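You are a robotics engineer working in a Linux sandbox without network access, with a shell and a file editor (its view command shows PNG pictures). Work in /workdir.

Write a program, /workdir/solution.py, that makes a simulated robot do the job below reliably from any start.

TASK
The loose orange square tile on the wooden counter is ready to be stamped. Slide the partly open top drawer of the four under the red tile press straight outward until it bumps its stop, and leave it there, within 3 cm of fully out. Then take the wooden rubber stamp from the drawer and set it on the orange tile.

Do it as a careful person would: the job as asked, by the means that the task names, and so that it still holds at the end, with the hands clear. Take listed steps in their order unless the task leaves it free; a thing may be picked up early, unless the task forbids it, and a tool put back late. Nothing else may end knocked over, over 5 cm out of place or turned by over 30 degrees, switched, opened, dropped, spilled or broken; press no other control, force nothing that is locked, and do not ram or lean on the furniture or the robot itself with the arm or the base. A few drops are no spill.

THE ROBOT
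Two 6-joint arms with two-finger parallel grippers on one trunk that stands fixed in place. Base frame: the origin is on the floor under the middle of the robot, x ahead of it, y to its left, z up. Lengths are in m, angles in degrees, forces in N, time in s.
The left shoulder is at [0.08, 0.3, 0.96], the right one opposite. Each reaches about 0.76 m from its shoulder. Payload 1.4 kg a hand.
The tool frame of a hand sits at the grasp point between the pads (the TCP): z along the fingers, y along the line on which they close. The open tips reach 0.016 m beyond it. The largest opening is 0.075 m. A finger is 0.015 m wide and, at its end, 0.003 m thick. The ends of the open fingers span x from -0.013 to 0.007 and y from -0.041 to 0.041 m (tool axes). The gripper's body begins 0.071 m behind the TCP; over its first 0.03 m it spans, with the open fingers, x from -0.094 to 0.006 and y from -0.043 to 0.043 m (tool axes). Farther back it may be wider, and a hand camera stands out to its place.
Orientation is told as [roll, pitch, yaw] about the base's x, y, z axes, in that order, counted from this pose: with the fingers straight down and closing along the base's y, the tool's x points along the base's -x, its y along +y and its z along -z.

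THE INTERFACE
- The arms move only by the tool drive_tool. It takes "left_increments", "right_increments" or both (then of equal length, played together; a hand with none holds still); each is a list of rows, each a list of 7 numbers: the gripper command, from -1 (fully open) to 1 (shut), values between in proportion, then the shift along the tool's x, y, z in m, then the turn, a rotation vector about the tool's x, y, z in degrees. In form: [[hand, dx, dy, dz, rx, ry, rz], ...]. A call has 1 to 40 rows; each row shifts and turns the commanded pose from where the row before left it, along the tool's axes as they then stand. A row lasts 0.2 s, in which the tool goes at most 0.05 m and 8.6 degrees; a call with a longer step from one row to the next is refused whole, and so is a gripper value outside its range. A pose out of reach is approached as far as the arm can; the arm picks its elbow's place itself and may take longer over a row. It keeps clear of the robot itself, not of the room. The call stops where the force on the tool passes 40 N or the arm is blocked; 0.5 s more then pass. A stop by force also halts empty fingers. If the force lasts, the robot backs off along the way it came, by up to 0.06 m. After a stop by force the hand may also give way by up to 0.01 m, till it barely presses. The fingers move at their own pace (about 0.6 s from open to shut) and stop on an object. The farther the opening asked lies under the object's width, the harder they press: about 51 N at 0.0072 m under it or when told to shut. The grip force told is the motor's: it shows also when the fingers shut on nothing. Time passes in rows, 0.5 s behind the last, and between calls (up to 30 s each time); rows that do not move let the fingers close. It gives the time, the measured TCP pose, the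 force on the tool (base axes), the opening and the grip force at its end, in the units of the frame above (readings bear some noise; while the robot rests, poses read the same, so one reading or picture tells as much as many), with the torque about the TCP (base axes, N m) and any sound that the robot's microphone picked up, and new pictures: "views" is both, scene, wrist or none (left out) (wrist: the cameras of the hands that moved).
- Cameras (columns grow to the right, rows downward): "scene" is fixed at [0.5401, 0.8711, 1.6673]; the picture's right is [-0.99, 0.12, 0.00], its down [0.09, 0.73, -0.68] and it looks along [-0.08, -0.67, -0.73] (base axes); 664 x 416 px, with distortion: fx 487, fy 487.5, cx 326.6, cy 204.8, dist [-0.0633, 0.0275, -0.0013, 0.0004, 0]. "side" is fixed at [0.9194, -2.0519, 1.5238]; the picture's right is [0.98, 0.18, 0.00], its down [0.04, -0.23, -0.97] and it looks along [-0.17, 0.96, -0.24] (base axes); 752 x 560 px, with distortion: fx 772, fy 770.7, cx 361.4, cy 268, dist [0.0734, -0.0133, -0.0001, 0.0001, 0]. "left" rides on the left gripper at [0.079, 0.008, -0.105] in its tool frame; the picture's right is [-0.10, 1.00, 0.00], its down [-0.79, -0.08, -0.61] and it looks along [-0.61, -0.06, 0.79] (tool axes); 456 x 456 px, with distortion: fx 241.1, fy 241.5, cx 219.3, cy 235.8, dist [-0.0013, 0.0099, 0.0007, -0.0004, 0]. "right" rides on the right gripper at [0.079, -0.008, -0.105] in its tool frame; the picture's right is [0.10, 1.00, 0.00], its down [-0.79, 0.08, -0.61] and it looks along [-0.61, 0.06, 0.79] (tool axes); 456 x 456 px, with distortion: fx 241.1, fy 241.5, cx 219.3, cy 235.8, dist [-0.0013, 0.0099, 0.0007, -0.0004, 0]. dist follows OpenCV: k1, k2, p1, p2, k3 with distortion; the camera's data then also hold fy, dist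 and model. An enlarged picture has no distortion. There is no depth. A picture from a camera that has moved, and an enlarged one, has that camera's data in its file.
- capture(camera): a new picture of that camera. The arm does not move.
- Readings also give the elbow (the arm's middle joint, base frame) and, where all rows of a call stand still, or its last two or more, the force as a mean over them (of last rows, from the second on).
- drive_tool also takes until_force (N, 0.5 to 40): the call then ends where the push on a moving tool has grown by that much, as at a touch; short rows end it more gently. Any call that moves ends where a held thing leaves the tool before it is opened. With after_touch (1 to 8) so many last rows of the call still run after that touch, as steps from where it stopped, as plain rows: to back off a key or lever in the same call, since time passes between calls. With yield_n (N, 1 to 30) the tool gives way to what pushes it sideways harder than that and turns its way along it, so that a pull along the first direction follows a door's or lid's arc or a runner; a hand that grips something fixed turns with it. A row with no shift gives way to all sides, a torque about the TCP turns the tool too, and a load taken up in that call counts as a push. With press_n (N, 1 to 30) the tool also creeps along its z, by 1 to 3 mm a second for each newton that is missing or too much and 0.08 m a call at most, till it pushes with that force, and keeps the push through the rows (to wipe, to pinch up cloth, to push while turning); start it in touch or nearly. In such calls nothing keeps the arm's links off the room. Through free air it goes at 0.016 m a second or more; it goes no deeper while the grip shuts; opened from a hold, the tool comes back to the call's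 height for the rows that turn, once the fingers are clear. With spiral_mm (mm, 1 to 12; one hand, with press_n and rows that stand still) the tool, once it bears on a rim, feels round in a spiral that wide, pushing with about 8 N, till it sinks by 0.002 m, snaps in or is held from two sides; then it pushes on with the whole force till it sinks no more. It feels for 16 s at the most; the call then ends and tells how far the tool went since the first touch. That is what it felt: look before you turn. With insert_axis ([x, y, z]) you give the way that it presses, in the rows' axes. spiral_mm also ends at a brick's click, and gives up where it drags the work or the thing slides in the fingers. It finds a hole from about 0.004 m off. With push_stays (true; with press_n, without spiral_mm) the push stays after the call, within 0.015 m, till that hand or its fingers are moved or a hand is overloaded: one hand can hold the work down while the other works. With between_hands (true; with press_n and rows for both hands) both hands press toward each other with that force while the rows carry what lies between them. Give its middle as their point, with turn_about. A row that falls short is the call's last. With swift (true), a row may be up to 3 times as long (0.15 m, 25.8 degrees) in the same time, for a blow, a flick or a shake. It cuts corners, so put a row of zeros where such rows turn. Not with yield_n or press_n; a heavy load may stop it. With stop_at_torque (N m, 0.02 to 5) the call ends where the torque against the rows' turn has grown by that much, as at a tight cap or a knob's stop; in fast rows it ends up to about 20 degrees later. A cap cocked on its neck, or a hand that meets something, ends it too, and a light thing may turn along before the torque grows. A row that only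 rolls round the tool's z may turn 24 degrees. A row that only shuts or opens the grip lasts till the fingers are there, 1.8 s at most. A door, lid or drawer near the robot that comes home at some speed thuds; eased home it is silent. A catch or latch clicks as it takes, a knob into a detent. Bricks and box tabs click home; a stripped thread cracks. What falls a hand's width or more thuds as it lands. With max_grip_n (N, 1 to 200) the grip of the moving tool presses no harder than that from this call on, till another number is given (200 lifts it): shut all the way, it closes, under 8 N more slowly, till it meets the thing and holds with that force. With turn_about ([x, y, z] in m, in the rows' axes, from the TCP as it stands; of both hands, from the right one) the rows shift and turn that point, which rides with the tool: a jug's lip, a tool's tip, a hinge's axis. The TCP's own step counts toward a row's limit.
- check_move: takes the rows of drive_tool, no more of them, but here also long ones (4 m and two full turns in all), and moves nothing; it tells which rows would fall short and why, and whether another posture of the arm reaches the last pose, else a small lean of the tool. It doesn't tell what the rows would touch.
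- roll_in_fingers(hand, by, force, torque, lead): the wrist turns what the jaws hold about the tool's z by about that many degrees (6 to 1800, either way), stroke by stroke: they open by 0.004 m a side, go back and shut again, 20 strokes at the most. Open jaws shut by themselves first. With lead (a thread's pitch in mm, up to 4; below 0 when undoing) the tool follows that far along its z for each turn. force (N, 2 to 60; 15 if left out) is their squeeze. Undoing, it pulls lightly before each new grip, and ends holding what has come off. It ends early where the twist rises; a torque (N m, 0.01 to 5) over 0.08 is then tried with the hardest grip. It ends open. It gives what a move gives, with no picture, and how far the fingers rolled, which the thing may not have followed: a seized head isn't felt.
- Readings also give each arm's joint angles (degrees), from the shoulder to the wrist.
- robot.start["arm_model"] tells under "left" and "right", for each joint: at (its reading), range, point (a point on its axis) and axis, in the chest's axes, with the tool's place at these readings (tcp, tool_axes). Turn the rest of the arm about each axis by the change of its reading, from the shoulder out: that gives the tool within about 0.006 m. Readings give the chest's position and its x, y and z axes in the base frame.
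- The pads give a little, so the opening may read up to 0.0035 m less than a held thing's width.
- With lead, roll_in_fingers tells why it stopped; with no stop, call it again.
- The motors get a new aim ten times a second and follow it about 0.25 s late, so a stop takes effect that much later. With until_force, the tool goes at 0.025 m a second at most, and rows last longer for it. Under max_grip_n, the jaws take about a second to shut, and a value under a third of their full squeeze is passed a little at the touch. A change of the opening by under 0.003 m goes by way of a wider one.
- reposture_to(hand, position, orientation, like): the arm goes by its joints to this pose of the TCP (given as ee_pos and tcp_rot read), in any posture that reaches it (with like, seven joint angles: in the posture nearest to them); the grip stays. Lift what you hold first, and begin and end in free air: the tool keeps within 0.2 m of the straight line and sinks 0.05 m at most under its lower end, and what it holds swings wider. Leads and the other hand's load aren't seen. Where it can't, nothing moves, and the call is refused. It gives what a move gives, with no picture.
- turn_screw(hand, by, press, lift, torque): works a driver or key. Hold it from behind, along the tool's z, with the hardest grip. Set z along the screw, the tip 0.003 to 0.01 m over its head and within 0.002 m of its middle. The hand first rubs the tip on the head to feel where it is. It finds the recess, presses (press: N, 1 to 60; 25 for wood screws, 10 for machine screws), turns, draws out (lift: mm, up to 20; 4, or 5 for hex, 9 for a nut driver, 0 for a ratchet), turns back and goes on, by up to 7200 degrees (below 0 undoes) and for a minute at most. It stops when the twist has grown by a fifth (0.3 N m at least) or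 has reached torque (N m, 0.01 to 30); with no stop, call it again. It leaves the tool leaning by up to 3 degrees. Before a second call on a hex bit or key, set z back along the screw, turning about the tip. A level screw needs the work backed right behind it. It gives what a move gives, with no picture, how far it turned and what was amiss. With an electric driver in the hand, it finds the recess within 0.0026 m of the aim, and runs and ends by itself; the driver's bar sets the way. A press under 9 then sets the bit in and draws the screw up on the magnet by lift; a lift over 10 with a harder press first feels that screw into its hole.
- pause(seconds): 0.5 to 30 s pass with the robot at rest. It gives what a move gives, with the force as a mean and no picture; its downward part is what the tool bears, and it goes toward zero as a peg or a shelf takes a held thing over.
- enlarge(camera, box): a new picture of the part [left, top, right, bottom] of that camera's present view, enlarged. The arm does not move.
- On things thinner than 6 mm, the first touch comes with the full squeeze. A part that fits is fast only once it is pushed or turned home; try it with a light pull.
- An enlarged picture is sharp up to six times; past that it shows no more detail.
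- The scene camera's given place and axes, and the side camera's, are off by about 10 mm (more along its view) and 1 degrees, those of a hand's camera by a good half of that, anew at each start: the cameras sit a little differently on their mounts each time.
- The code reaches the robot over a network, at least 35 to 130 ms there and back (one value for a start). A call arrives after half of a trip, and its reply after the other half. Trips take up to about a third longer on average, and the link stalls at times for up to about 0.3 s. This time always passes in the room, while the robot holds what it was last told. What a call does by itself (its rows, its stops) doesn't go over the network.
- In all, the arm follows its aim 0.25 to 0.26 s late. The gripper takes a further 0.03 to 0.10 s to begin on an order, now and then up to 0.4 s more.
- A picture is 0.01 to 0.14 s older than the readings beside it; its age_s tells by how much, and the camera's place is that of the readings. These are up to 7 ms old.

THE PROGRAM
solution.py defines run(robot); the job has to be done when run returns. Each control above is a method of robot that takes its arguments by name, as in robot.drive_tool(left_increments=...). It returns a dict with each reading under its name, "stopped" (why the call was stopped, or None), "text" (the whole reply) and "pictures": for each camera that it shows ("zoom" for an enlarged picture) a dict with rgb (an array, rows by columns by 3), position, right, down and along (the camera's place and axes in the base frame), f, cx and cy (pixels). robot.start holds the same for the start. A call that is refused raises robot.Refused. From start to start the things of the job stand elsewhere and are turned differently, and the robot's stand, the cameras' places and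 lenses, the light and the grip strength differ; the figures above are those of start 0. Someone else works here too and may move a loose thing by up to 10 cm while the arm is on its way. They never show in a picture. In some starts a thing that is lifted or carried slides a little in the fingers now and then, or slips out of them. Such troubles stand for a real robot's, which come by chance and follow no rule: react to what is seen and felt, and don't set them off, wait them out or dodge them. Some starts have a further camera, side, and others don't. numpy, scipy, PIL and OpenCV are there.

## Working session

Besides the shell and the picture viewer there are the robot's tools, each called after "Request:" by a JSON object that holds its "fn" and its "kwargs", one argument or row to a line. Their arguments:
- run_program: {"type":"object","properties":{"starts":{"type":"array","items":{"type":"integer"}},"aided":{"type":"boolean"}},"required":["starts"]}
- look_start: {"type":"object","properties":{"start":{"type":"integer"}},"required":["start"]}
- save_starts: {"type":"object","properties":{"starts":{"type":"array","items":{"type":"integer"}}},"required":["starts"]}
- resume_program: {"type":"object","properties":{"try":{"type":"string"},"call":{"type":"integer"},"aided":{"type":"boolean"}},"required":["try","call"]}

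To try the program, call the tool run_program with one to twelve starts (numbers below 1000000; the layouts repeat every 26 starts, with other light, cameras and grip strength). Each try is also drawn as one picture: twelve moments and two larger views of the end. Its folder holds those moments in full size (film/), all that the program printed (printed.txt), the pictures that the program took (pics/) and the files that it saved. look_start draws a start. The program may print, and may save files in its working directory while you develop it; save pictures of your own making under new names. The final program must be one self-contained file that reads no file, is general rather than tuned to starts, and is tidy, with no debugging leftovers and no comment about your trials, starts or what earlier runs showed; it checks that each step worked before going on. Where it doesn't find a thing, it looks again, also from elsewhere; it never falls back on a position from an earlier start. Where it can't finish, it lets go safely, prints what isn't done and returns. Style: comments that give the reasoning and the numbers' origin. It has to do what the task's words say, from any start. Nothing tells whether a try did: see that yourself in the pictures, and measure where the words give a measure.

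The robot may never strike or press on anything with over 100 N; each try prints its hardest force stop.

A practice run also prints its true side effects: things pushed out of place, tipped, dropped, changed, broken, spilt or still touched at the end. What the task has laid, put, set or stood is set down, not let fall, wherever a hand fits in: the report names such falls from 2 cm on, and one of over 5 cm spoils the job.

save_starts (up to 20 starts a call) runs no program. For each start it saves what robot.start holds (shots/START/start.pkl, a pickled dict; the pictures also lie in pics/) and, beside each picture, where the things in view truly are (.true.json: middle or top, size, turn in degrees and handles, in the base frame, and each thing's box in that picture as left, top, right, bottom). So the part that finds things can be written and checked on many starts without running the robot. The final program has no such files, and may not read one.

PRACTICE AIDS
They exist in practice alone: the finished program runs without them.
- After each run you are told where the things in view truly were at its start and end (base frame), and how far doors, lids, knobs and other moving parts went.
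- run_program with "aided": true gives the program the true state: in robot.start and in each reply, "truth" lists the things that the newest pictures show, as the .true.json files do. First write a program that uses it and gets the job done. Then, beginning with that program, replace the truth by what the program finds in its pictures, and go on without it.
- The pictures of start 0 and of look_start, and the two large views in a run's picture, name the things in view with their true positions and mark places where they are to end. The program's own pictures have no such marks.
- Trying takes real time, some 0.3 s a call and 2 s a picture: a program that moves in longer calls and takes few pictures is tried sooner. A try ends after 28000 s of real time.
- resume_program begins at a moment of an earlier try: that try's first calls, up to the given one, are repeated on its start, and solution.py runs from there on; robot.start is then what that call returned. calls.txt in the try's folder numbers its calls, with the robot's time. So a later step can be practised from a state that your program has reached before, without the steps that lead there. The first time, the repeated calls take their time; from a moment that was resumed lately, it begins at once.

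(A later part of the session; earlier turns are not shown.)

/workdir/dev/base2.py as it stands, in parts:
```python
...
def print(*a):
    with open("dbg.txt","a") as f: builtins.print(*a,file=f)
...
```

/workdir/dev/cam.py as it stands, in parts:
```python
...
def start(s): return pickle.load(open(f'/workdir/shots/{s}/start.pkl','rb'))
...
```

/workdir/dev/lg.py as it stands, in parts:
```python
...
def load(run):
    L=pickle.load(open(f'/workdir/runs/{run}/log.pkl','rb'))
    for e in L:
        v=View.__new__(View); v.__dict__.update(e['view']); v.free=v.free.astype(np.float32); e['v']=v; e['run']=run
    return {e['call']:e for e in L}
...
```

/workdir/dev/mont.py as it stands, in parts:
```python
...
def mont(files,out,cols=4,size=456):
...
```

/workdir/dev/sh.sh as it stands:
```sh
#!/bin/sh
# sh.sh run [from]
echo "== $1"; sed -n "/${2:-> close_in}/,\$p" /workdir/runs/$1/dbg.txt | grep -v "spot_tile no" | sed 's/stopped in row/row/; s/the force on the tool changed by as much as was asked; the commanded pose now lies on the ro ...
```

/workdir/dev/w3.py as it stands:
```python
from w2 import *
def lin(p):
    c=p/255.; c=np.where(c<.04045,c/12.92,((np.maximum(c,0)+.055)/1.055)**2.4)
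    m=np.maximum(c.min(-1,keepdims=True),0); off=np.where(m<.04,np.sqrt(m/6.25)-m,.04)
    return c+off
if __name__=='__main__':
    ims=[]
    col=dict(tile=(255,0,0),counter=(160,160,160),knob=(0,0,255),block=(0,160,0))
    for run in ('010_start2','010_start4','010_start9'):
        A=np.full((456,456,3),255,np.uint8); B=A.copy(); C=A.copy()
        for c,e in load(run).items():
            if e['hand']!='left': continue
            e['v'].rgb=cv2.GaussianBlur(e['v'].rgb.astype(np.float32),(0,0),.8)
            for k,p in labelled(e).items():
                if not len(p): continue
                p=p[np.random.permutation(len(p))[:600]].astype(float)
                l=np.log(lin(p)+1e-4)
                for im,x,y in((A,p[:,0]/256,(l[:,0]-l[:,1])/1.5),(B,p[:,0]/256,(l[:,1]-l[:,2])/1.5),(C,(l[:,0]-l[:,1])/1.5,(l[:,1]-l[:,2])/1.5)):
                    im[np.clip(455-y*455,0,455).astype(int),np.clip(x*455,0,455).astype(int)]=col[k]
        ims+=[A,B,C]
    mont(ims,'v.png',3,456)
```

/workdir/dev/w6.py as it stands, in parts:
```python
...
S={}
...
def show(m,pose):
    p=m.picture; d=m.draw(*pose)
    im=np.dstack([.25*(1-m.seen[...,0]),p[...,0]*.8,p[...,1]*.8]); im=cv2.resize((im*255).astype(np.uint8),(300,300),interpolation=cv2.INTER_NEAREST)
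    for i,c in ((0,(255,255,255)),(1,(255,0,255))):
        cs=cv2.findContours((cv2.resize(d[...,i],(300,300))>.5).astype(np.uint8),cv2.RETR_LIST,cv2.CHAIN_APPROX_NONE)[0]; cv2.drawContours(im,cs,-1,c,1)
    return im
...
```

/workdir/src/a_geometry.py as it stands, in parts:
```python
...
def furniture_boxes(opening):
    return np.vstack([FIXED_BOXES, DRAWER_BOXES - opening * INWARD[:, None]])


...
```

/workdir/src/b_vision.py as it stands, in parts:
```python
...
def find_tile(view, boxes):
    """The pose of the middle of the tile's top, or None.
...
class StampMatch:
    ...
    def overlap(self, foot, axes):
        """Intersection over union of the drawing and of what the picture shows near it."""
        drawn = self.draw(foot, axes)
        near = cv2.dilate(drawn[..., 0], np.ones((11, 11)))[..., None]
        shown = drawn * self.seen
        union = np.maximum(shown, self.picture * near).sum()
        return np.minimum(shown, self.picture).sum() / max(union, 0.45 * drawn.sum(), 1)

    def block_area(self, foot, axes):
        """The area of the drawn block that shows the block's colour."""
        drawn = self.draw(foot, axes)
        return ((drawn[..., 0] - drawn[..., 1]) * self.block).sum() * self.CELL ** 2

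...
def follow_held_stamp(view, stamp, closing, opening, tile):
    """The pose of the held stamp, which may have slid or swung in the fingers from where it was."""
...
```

Request:
{"fn": "run_program", "kwargs": {
  "starts": [132,134,138,141,143,145,150,151,155,135,130,154]
}}

```text
start 132: the program ran to its end; ended at 119 s after 65 calls; force stops 0; side effects: none; picture: runs/018_start132/film.png
truly, at the start (base frame, m): top counter drawer middle [0.784, 0.171, 0.779], slid to 0.1 (shut 0.0, open 0.475); rubber stamp middle [0.936, 0.357, 0.795], turned -31.0 degrees; terracotta tile middle [0.616, 0.206, 0.915], turned 138.0 degrees; round-end wooden modelling tool middle [0.74, 0.354, 0.762], turned 45.0 degrees; pointed wooden modelling tool middle [0.783, 0.312, 0.762], turned 47.0 degrees; press ram middle [0.785, 0.247, 1.048], slid to -0.0 (shut 0.0, open 0.05)
truly, at the end (base frame, m): top counter drawer middle [0.519, -0.094, 0.779], slid to 0.4748 (shut 0.0, open 0.475); rubber stamp middle [0.619, 0.208, 0.956], turned -16.0 degrees; terracotta tile middle [0.617, 0.206, 0.915], turned 138.0 degrees; press ram middle [0.785, 0.247, 1.048], slid to -0.0 (shut 0.0, open 0.05); press lever middle [0.88, 0.236, 1.218], turned to -0.0 degrees (shut 0.0, open 100.0); round-end wooden modelling tool middle [0.475, 0.089, 0.762], turned 45.0 degrees; pencil middle [0.53, -0.153, 0.763], turned 48.0 degrees; pointed wooden modelling tool middle [0.518, 0.047, 0.762], turned 47.0 degrees; slant-end wooden modelling tool middle [0.56, 0.004, 0.762], turned 49.0 degrees; ruler middle [0.636, -0.175, 0.761], turned 45.0 degrees
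truly, parts that move: top counter drawer slides from 0 (shut) to 475 (open) mm: 100 at the start, 99.9 to 475 on the way, 474.8 at the end; press ram slides from 0 (shut) to 50 (open) mm: -0 at the start, -0 to -0 on the way, -0 at the end; second counter drawer slides from 0 (shut) to 475 (open) mm: 0 at the start, 0 to 0 on the way, 0 at the end; press lever turns from 0 (shut) to 100 (open) degrees: -0 at the start, -0 to -0 on the way, -0 at the end; third counter drawer slides from 0 (shut) to 475 (open) mm: 0 at the start, 0 to 0 on the way, 0 at the end
The drawer is out at its stop and the stamp stands on the tile.

start 134: the program ran to its end; ended at 129 s after 69 calls; force stops 0; side effects: none; picture: runs/018_start134/film.png
truly, at the start (base frame, m): top counter drawer middle [0.819, 0.207, 0.779], slid to 0.1 (shut 0.0, open 0.475); terracotta tile middle [0.638, 0.324, 0.915], turned 72.0 degrees; round-end wooden modelling tool middle [0.783, 0.397, 0.762], turned 45.0 degrees; small ring mould middle [0.759, 0.331, 0.632], turned 45.0 degrees; pointed wooden modelling tool middle [0.826, 0.355, 0.762], turned 47.0 degrees
truly, at the end (base frame, m): top counter drawer middle [0.554, -0.058, 0.779], slid to 0.475 (shut 0.0, open 0.475); rubber stamp middle [0.654, 0.322, 0.956], turned -45.0 degrees; terracotta tile middle [0.639, 0.325, 0.915], turned 72.0 degrees; press ram middle [0.82, 0.283, 1.048], slid to -0.0 (shut 0.0, open 0.05); round-end wooden modelling tool middle [0.518, 0.132, 0.762], turned 45.0 degrees; pointed wooden modelling tool middle [0.561, 0.09, 0.762], turned 47.0 degrees; press lever middle [0.916, 0.271, 1.218], turned to -0.0 degrees (shut 0.0, open 100.0); slant-end wooden modelling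 tool middle [0.604, 0.048, 0.762], turned 49.0 degrees; pencil middle [0.565, -0.118, 0.763], turned 48.0 degrees
truly, parts that move: top counter drawer slides from 0 (shut) to 475 (open) mm: 100 at the start, 100 to 475 on the way, 475 at the end; press ram slides from 0 (shut) to 50 (open) mm: -0 at the start, -0 to -0 on the way, -0 at the end; second counter drawer slides from 0 (shut) to 475 (open) mm: 0 at the start, 0 to 0 on the way, 0 at the end; press lever turns from 0 (shut) to 100 (open) degrees: -0 at the start, -0 to -0 on the way, -0 at the end; third counter drawer slides from 0 (shut) to 475 (open) mm: 0 at the start, 0 to 0 on the way, 0 at the end
The drawer is out at its stop and the stamp stands on the tile.

start 138: the program ran to its end; ended at 128 s after 68 calls; force stops 0; side effects: none; picture: runs/018_start138/film.png
truly, at the start (base frame, m): top counter drawer middle [0.819, 0.207, 0.779], slid to 0.1 (shut 0.0, open 0.475); rubber stamp middle [0.977, 0.357, 0.795], turned 145.0 degrees; terracotta tile middle [0.682, 0.385, 0.915], turned -153.0 degrees; round-end wooden modelling tool middle [0.715, 0.329, 0.762], turned 45.0 degrees; pointed wooden modelling tool middle [0.757, 0.286, 0.762], turned 47.0 degrees; slant-end wooden modelling tool middle [0.8, 0.244, 0.762], turned 49.0 degrees; small ring mould middle [0.759, 0.331, 0.632], turned 45.0 degrees
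truly, at the end (base frame, m): top counter drawer middle [0.554, -0.058, 0.779], slid to 0.475 (shut 0.0, open 0.475); rubber stamp middle [0.694, 0.387, 0.956], turned 175.0 degrees; terracotta tile middle [0.683, 0.386, 0.915], turned -153.0 degrees; press ram middle [0.82, 0.283, 1.048], slid to -0.0 (shut 0.0, open 0.05); press lever middle [0.916, 0.271, 1.218], turned to -0.0 degrees (shut 0.0, open 100.0); round-end wooden modelling tool middle [0.45, 0.064, 0.762], turned 45.0 degrees; pencil middle [0.565, -0.118, 0.763], turned 48.0 degrees; pointed wooden modelling tool middle [0.492, 0.021, 0.762], turned 47.0 degrees
truly, parts that move: top counter drawer slides from 0 (shut) to 475 (open) mm: 100 at the start, 100 to 475 on the way, 475 at the end; press ram slides from 0 (shut) to 50 (open) mm: -0 at the start, -0 to -0 on the way, -0 at the end; second counter drawer slides from 0 (shut) to 475 (open) mm: 0 at the start, 0 to 0 on the way, 0 at the end; press lever turns from 0 (shut) to 100 (open) degrees: -0 at the start, -0 to -0 on the way, -0 at the end; third counter drawer slides from 0 (shut) to 475 (open) mm: 0 at the start, 0 to 0 on the way, 0 at the end
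The drawer is out at its stop and the stamp stands on the tile.

start 141: the program ran to its end; ended at 119 s after 68 calls; force stops 0; side effects: none; picture: runs/018_start141/film.png
truly, at the start (base frame, m): top counter drawer middle [0.784, 0.242, 0.779], slid to 0.1 (shut 0.0, open 0.475); rubber stamp middle [0.765, 0.467, 0.795], turned 109.0 degrees; terracotta tile middle [0.665, 0.424, 0.915], turned 158.0 degrees; round-end wooden modelling tool middle [0.678, 0.299, 0.762], turned 45.0 degrees; pointed wooden modelling tool middle [0.721, 0.257, 0.762], turned 47.0 degrees; slant-end wooden modelling tool middle [0.763, 0.214, 0.762], turned 49.0 degrees; press ram middle [0.785, 0.318, 1.048], slid to -0.0 (shut 0.0, open 0.05); pencil middle [0.795, 0.182, 0.763], turned 48.0 degrees
truly, at the end (base frame, m): top counter drawer middle [0.518, -0.023, 0.779], slid to 0.475 (shut 0.0, open 0.475); rubber stamp middle [0.668, 0.425, 0.956], turned 102.0 degrees; terracotta tile middle [0.666, 0.425, 0.915], turned 158.0 degrees; press ram middle [0.785, 0.318, 1.048], slid to -0.0 (shut 0.0, open 0.05); press lever middle [0.88, 0.307, 1.218], turned to -0.0 degrees (shut 0.0, open 100.0); pencil middle [0.53, -0.083, 0.763], turned 48.0 degrees
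truly, parts that move: top counter drawer slides from 0 (shut) to 475 (open) mm: 100 at the start, 99.9 to 475 on the way, 475 at the end; press ram slides from 0 (shut) to 50 (open) mm: -0 at the start, -0 to -0 on the way, -0 at the end; second counter drawer slides from 0 (shut) to 475 (open) mm: 0 at the start, 0 to 0 on the way, 0 at the end; press lever turns from 0 (shut) to 100 (open) degrees: -0 at the start, -0 to -0 on the way, -0 at the end
The drawer is out at its stop and the stamp stands on the tile.

start 143: the program ran to its end; ended at 131 s after 71 calls; force stops 0; side effects: none; picture: runs/018_start143/film.png
truly, at the start (base frame, m): top counter drawer middle [0.819, 0.207, 0.779], slid to 0.1 (shut 0.0, open 0.475); terracotta tile middle [0.605, 0.293, 0.915], turned 157.0 degrees; pointed wooden modelling tool middle [0.701, 0.276, 0.762], turned 47.0 degrees; slant-end wooden modelling tool middle [0.743, 0.234, 0.762], turned 49.0 degrees
truly, at the end (base frame, m): top counter drawer middle [0.554, -0.058, 0.779], slid to 0.475 (shut 0.0, open 0.475); rubber stamp middle [0.608, 0.294, 0.956], turned -20.0 degrees; terracotta tile middle [0.606, 0.294, 0.915], turned 156.0 degrees; press ram middle [0.82, 0.283, 1.048], slid to -0.0 (shut 0.0, open 0.05); round-end wooden modelling tool middle [0.393, 0.054, 0.762], turned 45.0 degrees; pointed wooden modelling tool middle [0.436, 0.011, 0.762], turned 47.0 degrees; press lever middle [0.916, 0.271, 1.218], turned to -0.0 degrees (shut 0.0, open 100.0); pencil middle [0.565, -0.118, 0.763], turned 48.0 degrees; slant-end wooden modelling tool middle [0.478, -0.031, 0.762], turned 49.0 degrees
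truly, parts that move: top counter drawer slides from 0 (shut) to 475 (open) mm: 100 at the start, 100 to 475 on the way, 475 at the end; press ram slides from 0 (shut) to 50 (open) mm: -0 at the start, -0 to -0 on the way, -0 at the end; second counter drawer slides from 0 (shut) to 475 (open) mm: 0 at the start, 0 to 0 on the way, 0 at the end; third counter drawer slides from 0 (shut) to 475 (open) mm: 0 at the start, 0 to 0 on the way, 0 at the end; press lever turns from 0 (shut) to 100 (open) degrees: -0 at the start, -0 to -0 on the way, -0 at the end
The drawer is out at its stop and the stamp stands on the tile.

start 145: the program ran to its end; ended at 118 s after 64 calls; force stops 0; side effects: none; picture: runs/018_start145/film.png
truly, at the start (base frame, m): top counter drawer middle [0.89, 0.207, 0.779], slid to 0.1 (shut 0.0, open 0.475); terracotta tile middle [0.732, 0.367, 0.915], turned 66.0 degrees; round-end wooden modelling tool middle [0.73, 0.273, 0.762], turned 45.0 degrees
truly, at the end (base frame, m): top counter drawer middle [0.625, -0.058, 0.779], slid to 0.475 (shut 0.0, open 0.475); rubber stamp middle [0.737, 0.365, 0.956], turned 62.0 degrees; terracotta tile middle [0.733, 0.367, 0.915], turned 67.0 degrees; press ram middle [0.891, 0.283, 1.048], slid to -0.0 (shut 0.0, open 0.05); press lever middle [0.986, 0.271, 1.218], turned to -0.0 degrees (shut 0.0, open 100.0)
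truly, parts that move: top counter drawer slides from 0 (shut) to 475 (open) mm: 100 at the start, 100 to 475 on the way, 475 at the end; press ram slides from 0 (shut) to 50 (open) mm: -0 at the start, -0 to -0 on the way, -0 at the end; second counter drawer slides from 0 (shut) to 475 (open) mm: 0 at the start, 0 to 0 on the way, 0 at the end; third counter drawer slides from 0 (shut) to 475 (open) mm: 0 at the start, 0 to 0 on the way, 0 at the end; press lever turns from 0 (shut) to 100 (open) degrees: -0 at the start, -0 to -0 on the way, -0 at the end
The drawer is out at its stop and the stamp stands on the tile.

start 150: the program ran to its end; ended at 125 s after 65 calls; force stops 0; side effects: none; picture: runs/018_start150/film.png
truly, at the start (base frame, m): top counter drawer middle [0.784, 0.242, 0.779], slid to 0.1 (shut 0.0, open 0.475); terracotta tile middle [0.614, 0.298, 0.915], turned 42.0 degrees; round-end wooden modelling tool middle [0.61, 0.367, 0.762], turned 45.0 degrees; pointed wooden modelling tool middle [0.653, 0.325, 0.762], turned 47.0 degrees; slant-end wooden modelling tool middle [0.695, 0.282, 0.762], turned 49.0 degrees; press ram middle [0.785, 0.318, 1.048], slid to -0.0 (shut 0.0, open 0.05); pencil middle [0.795, 0.182, 0.763], turned 48.0 degrees
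truly, at the end (base frame, m): top counter drawer middle [0.519, -0.023, 0.779], slid to 0.4748 (shut 0.0, open 0.475); rubber stamp middle [0.616, 0.306, 0.956], turned -86.0 degrees; terracotta tile middle [0.614, 0.299, 0.915], turned 42.0 degrees; press ram middle [0.785, 0.318, 1.048], slid to -0.0 (shut 0.0, open 0.05); press lever middle [0.88, 0.307, 1.218], turned to -0.0 degrees (shut 0.0, open 100.0); pencil middle [0.53, -0.083, 0.763], turned 48.0 degrees; round-end wooden modelling tool middle [0.345, 0.102, 0.762], turned 45.0 degrees
truly, parts that move: top counter drawer slides from 0 (shut) to 475 (open) mm: 100 at the start, 100 to 475 on the way, 474.8 at the end; press ram slides from 0 (shut) to 50 (open) mm: -0 at the start, -0 to -0 on the way, -0 at the end; second counter drawer slides from 0 (shut) to 475 (open) mm: 0 at the start, 0 to 0 on the way, 0 at the end; third counter drawer slides from 0 (shut) to 475 (open) mm: 0 at the start, 0 to 0 on the way, 0 at the end; press lever turns from 0 (shut) to 100 (open) degrees: -0 at the start, -0 to -0 on the way, -0 at the end
The drawer is out at its stop and the stamp stands on the tile.

start 151: the program ran to its end; ended at 124 s after 65 calls; force stops 0; side effects: none; picture: runs/018_start151/film.png
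truly, at the start (base frame, m): top counter drawer middle [0.854, 0.242, 0.779], slid to 0.1 (shut 0.0, open 0.475); terracotta tile middle [0.681, 0.394, 0.915], turned -60.0 degrees; round-end wooden modelling tool middle [0.682, 0.366, 0.762], turned 45.0 degrees; pointed wooden modelling tool middle [0.724, 0.324, 0.762], turned 47.0 degrees; slant-end wooden modelling tool middle [0.767, 0.281, 0.762], turned 49.0 degrees
truly, at the end (base frame, m): top counter drawer middle [0.589, -0.023, 0.779], slid to 0.475 (shut 0.0, open 0.475); rubber stamp middle [0.684, 0.396, 0.956], turned 136.0 degrees; terracotta tile middle [0.682, 0.394, 0.915], turned -60.0 degrees; press ram middle [0.856, 0.318, 1.048], slid to -0.0 (shut 0.0, open 0.05); round-end wooden modelling tool middle [0.417, 0.101, 0.762], turned 45.0 degrees; press lever middle [0.951, 0.307, 1.218], turned to -0.0 degrees (shut 0.0, open 100.0); pointed wooden modelling tool middle [0.459, 0.059, 0.762], turned 47.0 degrees; slant-end wooden modelling tool middle [0.501, 0.016, 0.762], turned 49.0 degrees
truly, parts that move: top counter drawer slides from 0 (shut) to 475 (open) mm: 100 at the start, 100 to 475 on the way, 475 at the end; press ram slides from 0 (shut) to 50 (open) mm: -0 at the start, -0 to -0 on the way, -0 at the end; second counter drawer slides from 0 (shut) to 475 (open) mm: 0 at the start, 0 to 0 on the way, 0 at the end; press lever turns from 0 (shut) to 100 (open) degrees: -0 at the start, -0 to -0 on the way, -0 at the end
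The drawer is out at its stop and the stamp stands on the tile.

start 155: the program ran to its end; ended at 123 s after 65 calls; force stops 0; side effects: none; picture: runs/018_start155/film.png
truly, at the start (base frame, m): top counter drawer middle [0.89, 0.207, 0.779], slid to 0.1 (shut 0.0, open 0.475); rubber stamp middle [1.015, 0.305, 0.795], turned 37.0 degrees; terracotta tile middle [0.675, 0.318, 0.915], turned -48.0 degrees
truly, at the end (base frame, m): top counter drawer middle [0.625, -0.058, 0.779], slid to 0.475 (shut 0.0, open 0.475); rubber stamp middle [0.674, 0.321, 0.956], turned 55.0 degrees; terracotta tile middle [0.675, 0.318, 0.915], turned -49.0 degrees; press ram middle [0.891, 0.283, 1.048], slid to -0.0 (shut 0.0, open 0.05); round-end wooden modelling tool middle [0.465, 0.008, 0.762], turned 45.0 degrees; pointed wooden modelling tool middle [0.508, -0.034, 0.762], turned 47.0 degrees; slant-end wooden modelling tool middle [0.55, -0.076, 0.762], turned 49.0 degrees
truly, parts that move: top counter drawer slides from 0 (shut) to 475 (open) mm: 100 at the start, 100 to 475 on the way, 475 at the end; press ram slides from 0 (shut) to 50 (open) mm: -0 at the start, -0 to -0 on the way, -0 at the end; second counter drawer slides from 0 (shut) to 475 (open) mm: 0 at the start, 0 to 0 on the way, 0 at the end; press lever turns from 0 (shut) to 100 (open) degrees: -0 at the start, -0 to -0 on the way, -0 at the end
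The drawer is out at its stop and the stamp stands on the tile.

start 135: the program ran to its end; ended at 119 s after 67 calls; force stops 0; side effects: none; picture: runs/018_start135/film.png
truly, at the start (base frame, m): top counter drawer middle [0.784, 0.242, 0.779], slid to 0.1 (shut 0.0, open 0.475); terracotta tile middle [0.64, 0.404, 0.915], turned 130.0 degrees; round-end wooden modelling tool middle [0.661, 0.316, 0.762], turned 45.0 degrees; pointed wooden modelling tool middle [0.704, 0.274, 0.762], turned 47.0 degrees; slant-end wooden modelling tool middle [0.746, 0.231, 0.762], turned 49.0 degrees; press ram middle [0.785, 0.318, 1.048], slid to -0.0 (shut 0.0, open 0.05); pencil middle [0.795, 0.182, 0.763], turned 48.0 degrees
truly, at the end (base frame, m): top counter drawer middle [0.518, -0.023, 0.779], slid to 0.475 (shut 0.0, open 0.475); rubber stamp middle [0.643, 0.406, 0.956], turned 41.0 degrees; terracotta tile middle [0.64, 0.404, 0.915], turned 130.0 degrees; press ram middle [0.785, 0.318, 1.048], slid to -0.0 (shut 0.0, open 0.05); press lever middle [0.88, 0.307, 1.218], turned to -0.0 degrees (shut 0.0, open 100.0); pencil middle [0.53, -0.083, 0.763], turned 48.0 degrees
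truly, parts that move: top counter drawer slides from 0 (shut) to 475 (open) mm: 100 at the start, 100 to 475 on the way, 475 at the end; press ram slides from 0 (shut) to 50 (open) mm: -0 at the start, -0 to -0 on the way, -0 at the end; second counter drawer slides from 0 (shut) to 475 (open) mm: 0 at the start, 0 to 0 on the way, 0 at the end; press lever turns from 0 (shut) to 100 (open) degrees: -0 at the start, -0 to -0 on the way, -0 at the end
The drawer is out at its stop and the stamp stands on the tile.

start 130: the program ran to its end; ended at 119 s after 64 calls; force stops 0; side effects: none; picture: runs/018_start130/film.png
truly, at the start (base frame, m): top counter drawer middle [0.784, 0.242, 0.779], slid to 0.1 (shut 0.0, open 0.475); rubber stamp middle [0.957, 0.362, 0.795], turned 34.0 degrees; terracotta tile middle [0.627, 0.407, 0.915], turned -14.0 degrees; press ram middle [0.785, 0.318, 1.048], slid to -0.0 (shut 0.0, open 0.05); pencil middle [0.795, 0.182, 0.763], turned 48.0 degrees
truly, at the end (base frame, m): top counter drawer middle [0.518, -0.023, 0.779], slid to 0.475 (shut 0.0, open 0.475); rubber stamp middle [0.634, 0.414, 0.956], turned 71.0 degrees; terracotta tile middle [0.629, 0.408, 0.915], turned -15.0 degrees; press ram middle [0.785, 0.318, 1.048], slid to -0.0 (shut 0.0, open 0.05); press lever middle [0.88, 0.307, 1.218], turned to -0.0 degrees (shut 0.0, open 100.0); round-end wooden modelling tool middle [0.478, 0.163, 0.762], turned 45.0 degrees; pointed wooden modelling tool middle [0.52, 0.12, 0.762], turned 47.0 degrees; pencil middle [0.53, -0.083, 0.763], turned 48.0 degrees
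truly, parts that move: top counter drawer slides from 0 (shut) to 475 (open) mm: 100 at the start, 100 to 475 on the way, 475 at the end; press ram slides from 0 (shut) to 50 (open) mm: -0 at the start, -0 to -0 on the way, -0 at the end; second counter drawer slides from 0 (shut) to 475 (open) mm: 0 at the start, 0 to 0 on the way, 0 at the end; press lever turns from 0 (shut) to 100 (open) degrees: -0 at the start, -0 to -0 on the way, -0 at the end; third counter drawer slides from 0 (shut) to 475 (open) mm: 0 at the start, 0 to 0 on the way, 0 at the end
The drawer is out at its stop and the stamp stands on the tile.

start 154: the program ran to its end; ended at 123 s after 67 calls; force stops 0; side effects: none; picture: runs/018_start154/film.png
truly, at the start (base frame, m): top counter drawer middle [0.819, 0.136, 0.779], slid to 0.1 (shut 0.0, open 0.475); rubber stamp middle [0.885, 0.316, 0.795], turned -63.0 degrees; terracotta tile middle [0.625, 0.198, 0.915], turned 100.0 degrees; round-end wooden modelling tool middle [0.73, 0.274, 0.762], turned 45.0 degrees; pointed wooden modelling tool middle [0.773, 0.231, 0.762], turned 47.0 degrees
truly, at the end (base frame, m): top counter drawer middle [0.554, -0.129, 0.779], slid to 0.4748 (shut 0.0, open 0.475); rubber stamp middle [0.625, 0.2, 0.956], turned -50.0 degrees; terracotta tile middle [0.625, 0.198, 0.915], turned 100.0 degrees; press ram middle [0.82, 0.212, 1.048], slid to -0.0 (shut 0.0, open 0.05); press lever middle [0.916, 0.2, 1.218], turned to -0.0 degrees (shut 0.0, open 100.0); pencil middle [0.565, -0.189, 0.763], turned 48.0 degrees; round-end wooden modelling tool middle [0.465, 0.009, 0.762], turned 45.0 degrees; pointed wooden modelling tool middle [0.508, -0.034,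 0.762], turned 47.0 degrees
truly, parts that move: top counter drawer slides from 0 (shut) to 475 (open) mm: 100 at the start, 100 to 475 on the way, 474.8 at the end; press ram slides from 0 (shut) to 50 (open) mm: -0 at the start, -0 to -0 on the way, -0 at the end; second counter drawer slides from 0 (shut) to 475 (open) mm: 0 at the start, 0 to 0 on the way, 0 at the end; third counter drawer slides from 0 (shut) to 475 (open) mm: 0 at the start, 0 to 0 on the way, 0 at the end; press lever turns from 0 (shut) to 100 (open) degrees: -0 at the start, -0 to -0 on the way, -0 at the end
The drawer is out at its stop and the stamp stands on the tile.
```

```bash
cd /workdir; for d in runs/018_*; do echo "$d $(grep -c REJECTED $d/dbg.txt) rej; $(grep -h 'SOUND\|FAILED' $d/dbg.txt | tr -s ' ' | tr '\n' ';') $(grep -h STOP $d/dbg.txt | cut -c1-28 | tr -s ' '| tr '\n' ';') ov: $(grep -o 'spot_stamp [A-Za-z]* ov [0-9.]*' $d/dbg.txt | awk '{printf "%s%s ", ($2=="True"?"":"!"), $4}') held: $(grep -o 'haul held.*' $d/dbg.txt | awk '{printf "w%s ov%s ", $5,$7}') $(grep -o 'haul held.*' $d/dbg.txt | grep -o 'tilt [0-9]*' | tr '\n' ' ')"; done; dev/sh.sh 018_start134 '> close_in' 170; dev/sh.sh 018_start138 'carry_to_tile' 170
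```

```text
runs/018_start130 0 rej;   48.5 STOP call 26 stopped; ov: 0.78 0.92 0.84 0.85 0.90  held: w0.0257 ov0.91 w0.0257 ov0.92  tilt 3 tilt 1 
runs/018_start132 0 rej;   49.2 STOP call 27 stopped; ov: 0.82 0.87 0.89 0.90 0.93  held: w0.0248 ov0.94 w0.0248 ov0.82  tilt 1 tilt 1 
runs/018_start134 0 rej;   49.4 STOP call 26 stopped; ov: 0.81 0.90 0.91 0.89 0.84  held: w0.0253 ov0.94 w0.0252 ov0.91  tilt 2 tilt 1 
runs/018_start135 0 rej;   48.8 STOP call 26 stopped; ov: 0.80 0.93 0.91 0.90 0.95  held: w0.0256 ov0.90 w0.0256 ov0.91  tilt 1 tilt 1 
runs/018_start138 0 rej;   49.3 STOP call 27 stopped; ov: 0.74 0.91 0.89 0.89 0.90  held: w0.0247 ov0.93 w0.0243 ov0.62  tilt 1 tilt 2 
runs/018_start141 0 rej;   47.9 STOP call 26 stopped; ov: 0.80 0.84 0.88 0.85 0.92  held: w0.0248 ov0.85 w0.0248 ov0.85  tilt 5 tilt 1 
runs/018_start143 0 rej;   50.3 STOP call 27 stopped; ov: 0.84 0.89 0.92 0.90 0.94  held: w0.0253 ov0.95 w0.0253 ov0.89  tilt 3 tilt 2 
runs/018_start145 0 rej;   49.1 STOP call 26 stopped; ov: 0.85 0.89 0.83 0.85 0.92  held: w0.0253 ov0.90 w0.0252 ov0.89  tilt 6 tilt 2 
runs/018_start150 0 rej;   50.5 STOP call 27 stopped; ov: 0.81 0.91 0.92 0.92 0.90  held: w0.0257 ov0.95 w0.0257 ov0.94  tilt 1 tilt 3 
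runs/018_start151 0 rej;   53.9 STOP call 27 stopped; ov: 0.82 0.83 0.89 0.88 0.90  held: w0.0251 ov0.89 w0.0249 ov0.90  tilt 6 tilt 1 
runs/018_start154 0 rej;   50.8 STOP call 27 stopped; ov: 0.86 0.92 0.91 0.91 0.90  held: w0.0254 ov0.95 w0.0254 ov0.93  tilt 1 tilt 0 
runs/018_start155 0 rej;   51.5 STOP call 27 stopped; ov: 0.82 0.87 0.85 0.82 0.94  held: w0.0248 ov0.81 w0.0248 ov0.83  tilt 18 tilt 1 
== 018_start134
 68.7 > close_in
 71.2 plan_grip to [0.101 0.21 0.921] 72 az -25 dip 40 roll 142 slant 28 gap 0.015 q [ 28. 83. 27. 27. 123. -109.] 
 79.5 look l #40 fit 0.66 d [2 2 2] mm 0.3 deg op 
 79.5 spot_stamp True ov 0.91 mid [0.004 0.008 0.794] tilt 0 yaw 70 
 81.7 settle l err [-0.2 3. -1. ] mm 0.5 deg 
 82.8 look l #43 fit 0.00 d [0 0 0] mm 0.0 deg op 
 82.8 spot_stamp True ov 0.89 mid [0.007 0.01 0.794] tilt 0 yaw 70 
 90.8 settle l err [ 0.2 -0.6 3.5] mm 0.4 deg 
 92.2 open_to l 0.0257 at [0.007 0.009 0.829] az -26 dip 39 roll 142 slant 29 
 97.2 look l #54 fit 0.00 d [0 0 0] mm 0.0 deg op 
 97.2 haul held True w 0.0253 ov 0.94 mid [-0.015 0.025 0.806] tilt 2 yaw 70 
 97.2 > carry_to_tile
107.2 look l #58 fit 0.62 d [-5 -9 2] mm 0.5 deg op 
107.2 spot_tile [0.103 0.209 0.921] 
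107.2 haul held True w 0.0252 ov 0.91 mid [0.093 0.2 0.99 ] tilt 1 yaw 95 
107.2 > lower
109.8 settle l err [-0.6 -0.4 1.1] mm 0.4 deg 
113.6 touch_down -> [0.103 0.209 0.99 ] F [5.7, -1.9, 3.5] | time_s: 113.6 left_ee_pos: [0.6371, 0.3256, 0.9952] left_tcp_rot: [41.6, 36.6, -82.7] left_force: [5 
114.8 > put_back
114.8 > leave_stamp
118.4 > seek_stamp
126.6 look l #67 fit 0.63 d [-2 1 -2] mm 0.6 deg op 
126.6 spot_tile [0.103 0.207 0.921] 
126.6 spot_stamp True ov 0.84 mid [0.113 0.194 0.957] tilt 0 yaw 93 
128.7 look r #69 fit 0.61 d [0 1 1] mm 0.2 deg op 0.472 (1.1s)
== 018_start138
 93.3 > carry_to_tile
104.8 look l #56 fit 0.57 d [-6 -7 5] mm 0.3 deg op 
104.8 spot_tile [0.178 0.22 0.921] 
104.8 haul held True w 0.0243 ov 0.62 mid [0.169 0.21 0.996] tilt 2 yaw 125 
104.8 > lower
108.9 settle l err [-0.9 -0.9 -2.7] mm 0.3 deg 
112.7 touch_down -> [0.178 0.221 0.985] F [-4.5, 0.1, 0.0] | time_s: 112.7 left_ee_pos: [0.6831, 0.3911, 0.9877] left_tcp_rot: [36.8, 33.5, -87.1] left_force: [- 
113.9 > put_back
113.9 > leave_stamp
117.4 > seek_stamp
125.8 look l #66 fit 0.64 d [-2 -1 -6] mm 0.3 deg op 
125.8 spot_tile [0.178 0.219 0.921] 
125.8 spot_stamp True ov 0.90 mid [0.185 0.214 0.957] tilt 0 yaw 127 
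127.9 look r #68 fit 0.61 d [0 1 0] mm 0.2 deg op 0.474 (1.1s)
```

```bash
cd /workdir; sed -n 55,68p runs/018_start134/calls.txt; cat > solution.py <<'EOF'
import numpy as np
def run(robot):
    def say(tag, r):
        t = robot.capture(camera='left').get('truth')
        t = t['things'] if isinstance(t, dict) else t
        print(tag, [(x['name'], x['centre'], x.get('yaw'), x.get('tilt')) for x in t if 'tile' in x['name'] or 'stamp' in x['name']], r.get('left_ee_pos'), r.get('left_width'), r.get('left_force'))
    say('start', robot.start)
    r = robot.drive_tool(left_increments=[[1,0,0,0,0,0,0]]*3, views='none'); say('held', r)
    r = robot.drive_tool(left_increments=[[-1/3,0,0,0,0,0,0]]*3, views='none'); say('open', r)
EOF
```

```text
55 104.9 s drive_tool
56 106.1 s drive_tool
57 107.2 s pause
58 107.3 s capture
59 109.8 s drive_tool
60 111.0 s drive_tool
61 113.6 s drive_tool
62 114.8 s drive_tool
63 116.2 s drive_tool
64 118.4 s drive_tool
65 125.5 s drive_tool
66 126.6 s pause
67 126.7 s capture
68 128.7 s pause
```

Request:
{"fn": "resume_program", "kwargs": {
  "try": "018_start134",
  "call": 61,
  "aided": true
}}

```text
start 134: the program ran to its end; ended at 117 s after 5 calls; force stops 0; side effects: none; picture: runs/019_start134/film.png
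truly, at the start (base frame, m): top counter drawer middle [0.819, 0.207, 0.779], slid to 0.1 (shut 0.0, open 0.475); terracotta tile middle [0.638, 0.324, 0.915], turned 72.0 degrees; round-end wooden modelling tool middle [0.783, 0.397, 0.762], turned 45.0 degrees; small ring mould middle [0.759, 0.331, 0.632], turned 45.0 degrees; pointed wooden modelling tool middle [0.826, 0.355, 0.762], turned 47.0 degrees
truly, at the end (base frame, m): top counter drawer middle [0.554, -0.058, 0.779], slid to 0.475 (shut 0.0, open 0.475); rubber stamp middle [0.654, 0.323, 0.956], turned -42.0 degrees; terracotta tile middle [0.639, 0.325, 0.915], turned 72.0 degrees; press ram middle [0.82, 0.283, 1.048], slid to -0.0 (shut 0.0, open 0.05); round-end wooden modelling tool middle [0.518, 0.132, 0.762], turned 45.0 degrees; pointed wooden modelling tool middle [0.561, 0.09, 0.762], turned 47.0 degrees; slant-end wooden modelling tool middle [0.604, 0.048, 0.762], turned 49.0 degrees; press lever middle [0.916, 0.271, 1.218], turned to -0.0 degrees (shut 0.0, open 100.0); second counter drawer middle [0.89, 0.277, 0.635], slid to 0.0 (shut 0.0, open 0.475); pencil middle [0.565, -0.118, 0.763], turned 48.0 degrees
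truly, parts that move: top counter drawer slides from 0 (shut) to 475 (open) mm: 100 at the start, 100 to 475 on the way, 475 at the end; press ram slides from 0 (shut) to 50 (open) mm: -0 at the start, -0 to -0 on the way, -0 at the end; second counter drawer slides from 0 (shut) to 475 (open) mm: 0 at the start, 0 to 0 on the way, 0 at the end; press lever turns from 0 (shut) to 100 (open) degrees: -0 at the start, -0 to -0 on the way, -0 at the end; third counter drawer slides from 0 (shut) to 475 (open) mm: 0 at the start, 0 to 0 on the way, 0 at the end
start [('rubber stamp', [0.646, 0.325, 0.961], -42.0, 12), ('terracotta tile', [0.639, 0.325, 0.915], 72.0, 0)] [0.6371, 0.3253, 0.995] 0.0253 [5.7, -2.4, 2.9]
held [('rubber stamp', [0.646, 0.325, 0.961], -42.0, 12), ('terracotta tile', [0.639, 0.325, 0.915], 72.0, 0)] [0.6372, 0.3253, 0.9951] 0.0253 [4.3, -2.6, 2.9]
open [('rubber stamp', [0.654, 0.323, 0.956], -42.0, 0), ('terracotta tile', [0.639, 0.325, 0.915], 72.0, 0)] [0.6371, 0.3252, 0.9949] 0.0501 [3.9, -1.2, 2.3]
```

```bash
cd /workdir; cat > solution.py <<'EOF'
import numpy as np
def run(robot):
    def say(tag, r):
        t = robot.capture(camera='left').get('truth')
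        t = t['things'] if isinstance(t, dict) else t
        print(tag, [(x['name'], x['centre'], x.get('yaw'), x.get('tilt')) for x in t if 'stamp' in x['name']], r.get('left_ee_pos'), r.get('left_tcp_rot'), r.get('left_width'), r.get('left_force'))
    say('start', robot.start)
    from scipy.spatial.transform import Rotation
    R = Rotation.from_euler('xyz', robot.start['left_tcp_rot'], degrees=True).as_matrix() @ np.diag([-1,1,-1])
    for i in range(5):
        r = robot.drive_tool(left_increments=[[1,0,0,0,0,0,0]]*3, views='none', press_n=3, insert_axis=list(map(float,-R[2]))); say('press', r)
EOF
```

```text
(no output)
```

Request:
{"fn": "resume_program", "kwargs": {
  "try": "018_start134",
  "call": 60,
  "aided": true
}}

```text
start 134: the program ran to its end; ended at 118 s after 11 calls; force stops 0; side effects: stamp is still touched; picture: runs/020_start134/film.png
truly, at the start (base frame, m): top counter drawer middle [0.819, 0.207, 0.779], slid to 0.1 (shut 0.0, open 0.475); terracotta tile middle [0.638, 0.324, 0.915], turned 72.0 degrees; round-end wooden modelling tool middle [0.783, 0.397, 0.762], turned 45.0 degrees; small ring mould middle [0.759, 0.331, 0.632], turned 45.0 degrees; pointed wooden modelling tool middle [0.826, 0.355, 0.762], turned 47.0 degrees
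truly, at the end (base frame, m): top counter drawer middle [0.554, -0.058, 0.779], slid to 0.475 (shut 0.0, open 0.475); rubber stamp middle [0.646, 0.325, 0.961], turned -42.0 degrees; terracotta tile middle [0.64, 0.325, 0.915], turned 71.0 degrees; press ram middle [0.82, 0.283, 1.048], slid to -0.0 (shut 0.0, open 0.05); round-end wooden modelling tool middle [0.518, 0.132, 0.762], turned 45.0 degrees; pointed wooden modelling tool middle [0.561, 0.09, 0.762], turned 47.0 degrees; slant-end wooden modelling tool middle [0.604, 0.048, 0.762], turned 49.0 degrees; press lever middle [0.916, 0.271, 1.218], turned to -0.0 degrees (shut 0.0, open 100.0); second counter drawer middle [0.89, 0.277, 0.635], slid to 0.0 (shut 0.0, open 0.475); pencil middle [0.565, -0.118, 0.763], turned 48.0 degrees
truly, parts that move: top counter drawer slides from 0 (shut) to 475 (open) mm: 100 at the start, 100 to 475 on the way, 475 at the end; press ram slides from 0 (shut) to 50 (open) mm: -0 at the start, -0 to -0 on the way, -0 at the end; second counter drawer slides from 0 (shut) to 475 (open) mm: 0 at the start, 0 to 0 on the way, 0 at the end; press lever turns from 0 (shut) to 100 (open) degrees: -0 at the start, -0 to -0 on the way, -0 at the end; third counter drawer slides from 0 (shut) to 475 (open) mm: 0 at the start, 0 to 0 on the way, 0 at the end
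start [('rubber stamp', [0.643, 0.323, 0.968], -42.0, 11)] [0.6352, 0.3241, 1.0033] [39.7, 36.3, -84.1] 0.0253 [5.2, -2.1, -0.2]
press [('rubber stamp', [0.643, 0.324, 0.961], -42.0, 11)] [0.6347, 0.3253, 0.9953] [39.7, 36.3, -84.0] 0.0253 [-4.3, -0.3, -1.3]
press [('rubber stamp', [0.644, 0.324, 0.961], -42.0, 11)] [0.6356, 0.3251, 0.9954] [40.4, 36.3, -83.5] 0.0253 [6.6, -2.6, 2.2]
press [('rubber stamp', [0.645, 0.325, 0.961], -42.0, 12)] [0.6358, 0.3255, 0.9955] [41.7, 36.3, -82.6] 0.0253 [9.4, -4.0, 3.0]
press [('rubber stamp', [0.645, 0.325, 0.961], -42.0, 13)] [0.6362, 0.3259, 0.9947] [42.4, 36.5, -82.0] 0.0253 [1.5, -1.3, 3.4]
press [('rubber stamp', [0.646, 0.325, 0.961], -42.0, 13)] [0.6369, 0.3261, 0.9947] [43.1, 36.6, -81.5] 0.0253 [2.5, -1.7, 2.9]
```

```bash
cd /workdir; for d in runs/01[0-5]_* runs/018_*; do python - $d <<'EOF'
import sys,re
d=sys.argv[1]; out=[]
for l in open(d+'/dbg.txt'):
    m=re.search(r'open_to l (\S+) at .* (az .*slant \S+)',l)
    if m: out.append(m.group(2)+' w'+m.group(1))
    m=re.search(r'(haul|take_knob|hold\w*|carry\w*) .*w (\S+).*?tilt (\d+)(?:.*TRUE.*tilt (\d+))?',l)
    if m: out.append('| w%s est %s true %s'%(m.group(2),m.group(3),m.group(4)))
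    m=re.search(r'touch_down.*TRUE.*tilt (\d+)',l)
    if m: out.append('| td %s'%m.group(1))
s=' '.join(out)
m=re.search(r'slant (\S+)',s)
if m and abs(int(m.group(1)))>=7: print(d[5:],s[:200])
EOF
done
```

```text
010_start2 az -18 dip 40 roll 158 slant 17 w0.0250
010_start4 az -25 dip 39 roll 143 slant 28 w0.0240
011_start2 az -19 dip 40 roll 158 slant 17 w0.0253 | w-76.0 est 1 true None | w-62.0 est 2 true None az 5 dip 20 roll 0 slant 0 w0.0257 | w-78.0 est 0 true None | w-83.0 est 3 true None | w-89.0 est 3 true None 
011_start25 az -53 dip 25 roll -37 slant -33 w0.0251 | w-8.0 est 17 true None | w15.0 est 4 true None
011_start4 az -24 dip 40 roll 150 slant 22 w0.0242 | w-111.0 est 6 true None | w-87.0 est 4 true None
011_start8 az -36 dip 45 roll 143 slant 25 w0.0247 | w101.0 est 6 true None | w132.0 est 11 true None
012_start26 az -27 dip 50 roll 150 slant 19 w0.0254 | w-10.0 est 1 true None | w20.0 est 1 true None | td 0
012_start41 az -10 dip 25 roll -23 slant -21 w0.0258 | w32.0 est 1 true None | w-9.0 est 2 true None | td 1
014_start121 az -3 dip 44 roll 164 slant 11 w0.0251 | w0.0251 est 5 true None | w0.0251 est 1 true None
018_start130 az -10 dip 30 roll -23 slant -19 w0.0254 | w0.0257 est 3 true None | w0.0257 est 1 true None
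018_start132 az -20 dip 40 roll 158 slant 16 w0.0248 | w0.0248 est 1 true None | w0.0248 est 1 true None
018_start134 az -26 dip 39 roll 142 slant 29 w0.0257 | w0.0253 est 2 true None | w0.0252 est 1 true None
018_start138 az -35 dip 45 roll 143 slant 25 w0.0247 | w0.0247 est 1 true None | w0.0243 est 2 true None
018_start145 az -10 dip 25 roll -30 slant -27 w0.0253 | w0.0253 est 6 true None | w0.0252 est 2 true None
018_start154 az -15 dip 45 roll 165 slant 10 w0.0254 | w0.0254 est 1 true None | w0.0254 est 0 true None
018_start155 az -80 dip 24 roll 38 slant 34 w0.0250 | w0.0248 est 18 true None | w0.0248 est 1 true NoneTraceback (most recent call last):
  File "<stdin>", line 3, in <module>
FileNotFoundError: [Errno 2] No such file or directory: 'runs/013_start31/dbg.txt'
```

```bash
cd /workdir; for d in 010_start2 010_start4 011_start2 011_start25 011_start4 011_start8 011_start15 011_start11 012_start26 012_start41; do echo == $d; grep -h "open_to l\|held\|touch_down\|lift\|follow_held\|settle_held" runs/$d/dbg.txt | tr -s ' ' | cut -c1-175 | head -5; done; cat dev/w5.py | head -20; sed -n 1,3p runs/018_start134/dbg.txt
```

```text
== 010_start2
 75.3 open_to l 0.0250 at [0.016 0.029 0.815] az -18 dip 40 roll 158 slant 17 
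== 010_start4
 71.3 open_to l 0.0240 at [0.008 0.009 0.82 ] az -25 dip 39 roll 143 slant 28 
== 011_start2
 69.6 open_to l 0.0253 at [0.015 0.027 0.82 ] az -19 dip 40 roll 158 slant 17 
137.0 open_to l 0.0257 at [0.039 0.14 0.976] az 5 dip 20 roll 0 slant 0 
== 011_start25
 65.0 open_to l 0.0251 at [-0.079 -0.015 0.815] az -53 dip 25 roll -37 slant -33 
== 011_start4
 71.9 open_to l 0.0242 at [0.006 0.012 0.817] az -24 dip 40 roll 150 slant 22 
== 011_start8
 71.9 open_to l 0.0247 at [-0.01 -0.002 0.821] az -36 dip 45 roll 143 slant 25 
== 011_start15
 64.8 open_to l 0.0252 at [-0.008 0.131 0.818] az -3 dip 30 roll 0 slant 0 
 93.5 open_to l 0.0257 at [-0.012 0.13 0.815] az -4 dip 30 roll 0 slant 0 
127.8 open_to l 0.0246 at [-0.007 0.133 0.806] az -2 dip 30 roll 2 slant 1 
155.3 open_to l 0.0249 at [-0.007 0.132 0.814] az -3 dip 30 roll 0 slant 0 
== 011_start11
 65.8 open_to l 0.0254 at [-0.087 0.173 0.815] az 21 dip 35 roll 1 slant 1 
== 012_start26
 75.1 open_to l 0.0254 at [-0.019 -0.034 0.826] az -27 dip 50 roll 150 slant 19 
 94.9 touch_down -> [0.157 0.224 0.991] F [5.0, -1.6, 4.2] TRUE [0.159 0.226 0.957] yaw 20.0 tilt 0 | time_s: 94.9 left_ee_pos: [0.6254, 0.412, 1.0001] left_tcp_rot: [27.2, 35
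== 012_start41
 67.4 open_to l 0.0258 at [-0.018 0.125 0.817] az -10 dip 25 roll -23 slant -21 
 87.0 touch_down -> [0.145 0.223 0.974] F [8.5, 1.6, 2.7] TRUE [0.153 0.221 0.957] yaw -9.0 tilt 1 | time_s: 87.0 left_ee_pos: [0.7348, 0.3684, 0.9764] left_tcp_rot: [-39.2, -
from w3 import *
def old():
    D=pickle.load(open('/workdir/dev/old.pkl','rb'))
    for e in D:
        v=View.__new__(View); v.__dict__.update(e['view']); v.free=v.free.astype(np.float32); e['v']=v
        yaw=lambda R:np.degrees(turn_of(R)[2])+45
        e['true']={'o':np.zeros(3),'rubber stamp':dict(centre=C45@(e['stamp'][0]+.0355*UP),yaw=yaw(e['stamp'][1]),tilt=0),'terracotta tile':dict(centre=C45@(e['tile'][0]-.006*UP),yaw=yaw(e['tile'][1]),tilt=0)}
    return D
if __name__=='__main__':
    np.set_printoptions(precision=2)
    D=old()
    for s in sorted({e['s'] for e in D}):
        P={}
        for e in D:
            if e['s']==s and e['tag'][0]=='L':
                e['v'].rgb=cv2.GaussianBlur(e['v'].rgb.astype(np.float32),(0,0),.7)
                for k,p in labelled(e).items(): P.setdefault(k,[]).append(p)
        T={}
        for k in P:
            l=np.log(lin(np.vstack(P[k]))+1e-4); T[k]=l[:,:2]-l[:,1:]
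  0.0  > find_furniture
 13.8   recognise True [-0.571  0.437 -0.82 ] fit 0.60 (2.8s)
 17.9  look r #12 fit 0.62 d [2 1 0] mm 0.1 deg op 0.096 (1.3s)
```

```bash
cd /workdir/dev; cat > y6.py <<'EOF'
from w6 import *
ims=[]
for run in sys.argv[1:]:
    L=load(run)
    for c,e in L.items():
        if e['load'] is None or e['hand']!='left': continue
        v=e['v']; p,R=e['pose']; exp=(p+R@e['load'][0],R@e['load'][1]); t=find_tile(v,furniture_boxes(e['opening'])) or e['tile']
        S['all']=[]; r=follow_held_stamp(v,exp,R[:,1],e['opening'],t); tilt=lambda s:np.degrees(np.arccos(min(1,s[1][2,2])))
        m=S['all'][-1][2]; sl=lambda s:np.degrees(np.arcsin(s[1][:,2]@R[:,1]))
        print(run[9:],c,'exp ov %.2f tilt %.0f slant %.0f |'%(m.overlap(*exp),tilt(exp),sl(exp)),' '.join('%.2f t%.0f s%.0f a%.1f;'%(o,tilt(q),sl(q),1e4*m.block_area(*q)) for o,q,_ in sorted(S['all'],key=lambda x:-x[0])[:3]),'area %.1f'%(1e4*m.block_area(*exp)))
        ims+=[bgr(v)[100:300,130:330],show(m,exp),show(m,max(S['all'],key=lambda x:x[0])[1])]
mont(ims,'v.png',6,250)
EOF
python y6.py 018_start134 018_start138 018_start145 018_start155 018_start130
```

```text
134 54 exp ov 0.82 tilt 2 slant 28 | 0.94 t4 s22 a0.9; 0.94 t4 s22 a0.9; 0.88 t2 s25 a0.8; area 0.6
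134 58 exp ov 0.74 tilt 1 slant 28 | 0.91 t10 s18 a1.0; 0.82 t18 s16 a0.4; 0.59 t16 s44 a0.4; area 0.5
138 52 exp ov 0.85 tilt 1 slant 25 | 0.93 t5 s19 a0.1; 0.93 t6 s19 a0.1; 0.90 t9 s21 a0.0; area 0.0
138 56 exp ov 0.48 tilt 2 slant 25 | 0.62 t9 s19 a0.5; 0.61 t9 s19 a0.5; 0.47 t13 s37 a0.3; area 0.3
145 49 exp ov 0.70 tilt 1 slant -27 | 0.90 t6 s-21 a6.7; 0.90 t6 s-21 a6.7; 0.90 t6 s-21 a6.7; area 4.9
145 53 exp ov 0.85 tilt 1 slant -21 | 0.89 t3 s-20 a7.3; 0.88 t2 s-20 a7.3; 0.88 t2 s-20 a7.3; area 7.2
155 50 exp ov 0.58 tilt 2 slant 34 | 0.81 t19 s16 a7.9; 0.81 t17 s17 a7.7; 0.80 t18 s16 a7.9; area 5.9
155 54 exp ov 0.82 tilt 1 slant 16 | 0.83 t4 s18 a8.0; 0.83 t3 s18 a8.0; 0.83 t3 s17 a8.1; area 7.9
130 49 exp ov 0.79 tilt 2 slant -19 | 0.91 t3 s-20 a5.6; 0.90 t3 s-20 a5.7; 0.90 t3 s-20 a5.6; area 5.5
130 53 exp ov 0.92 tilt 1 slant -20 | 0.92 t2 s-20 a5.8; 0.92 t1 s-20 a5.8; 0.92 t1 s-20 a5.8; area 5.8
```

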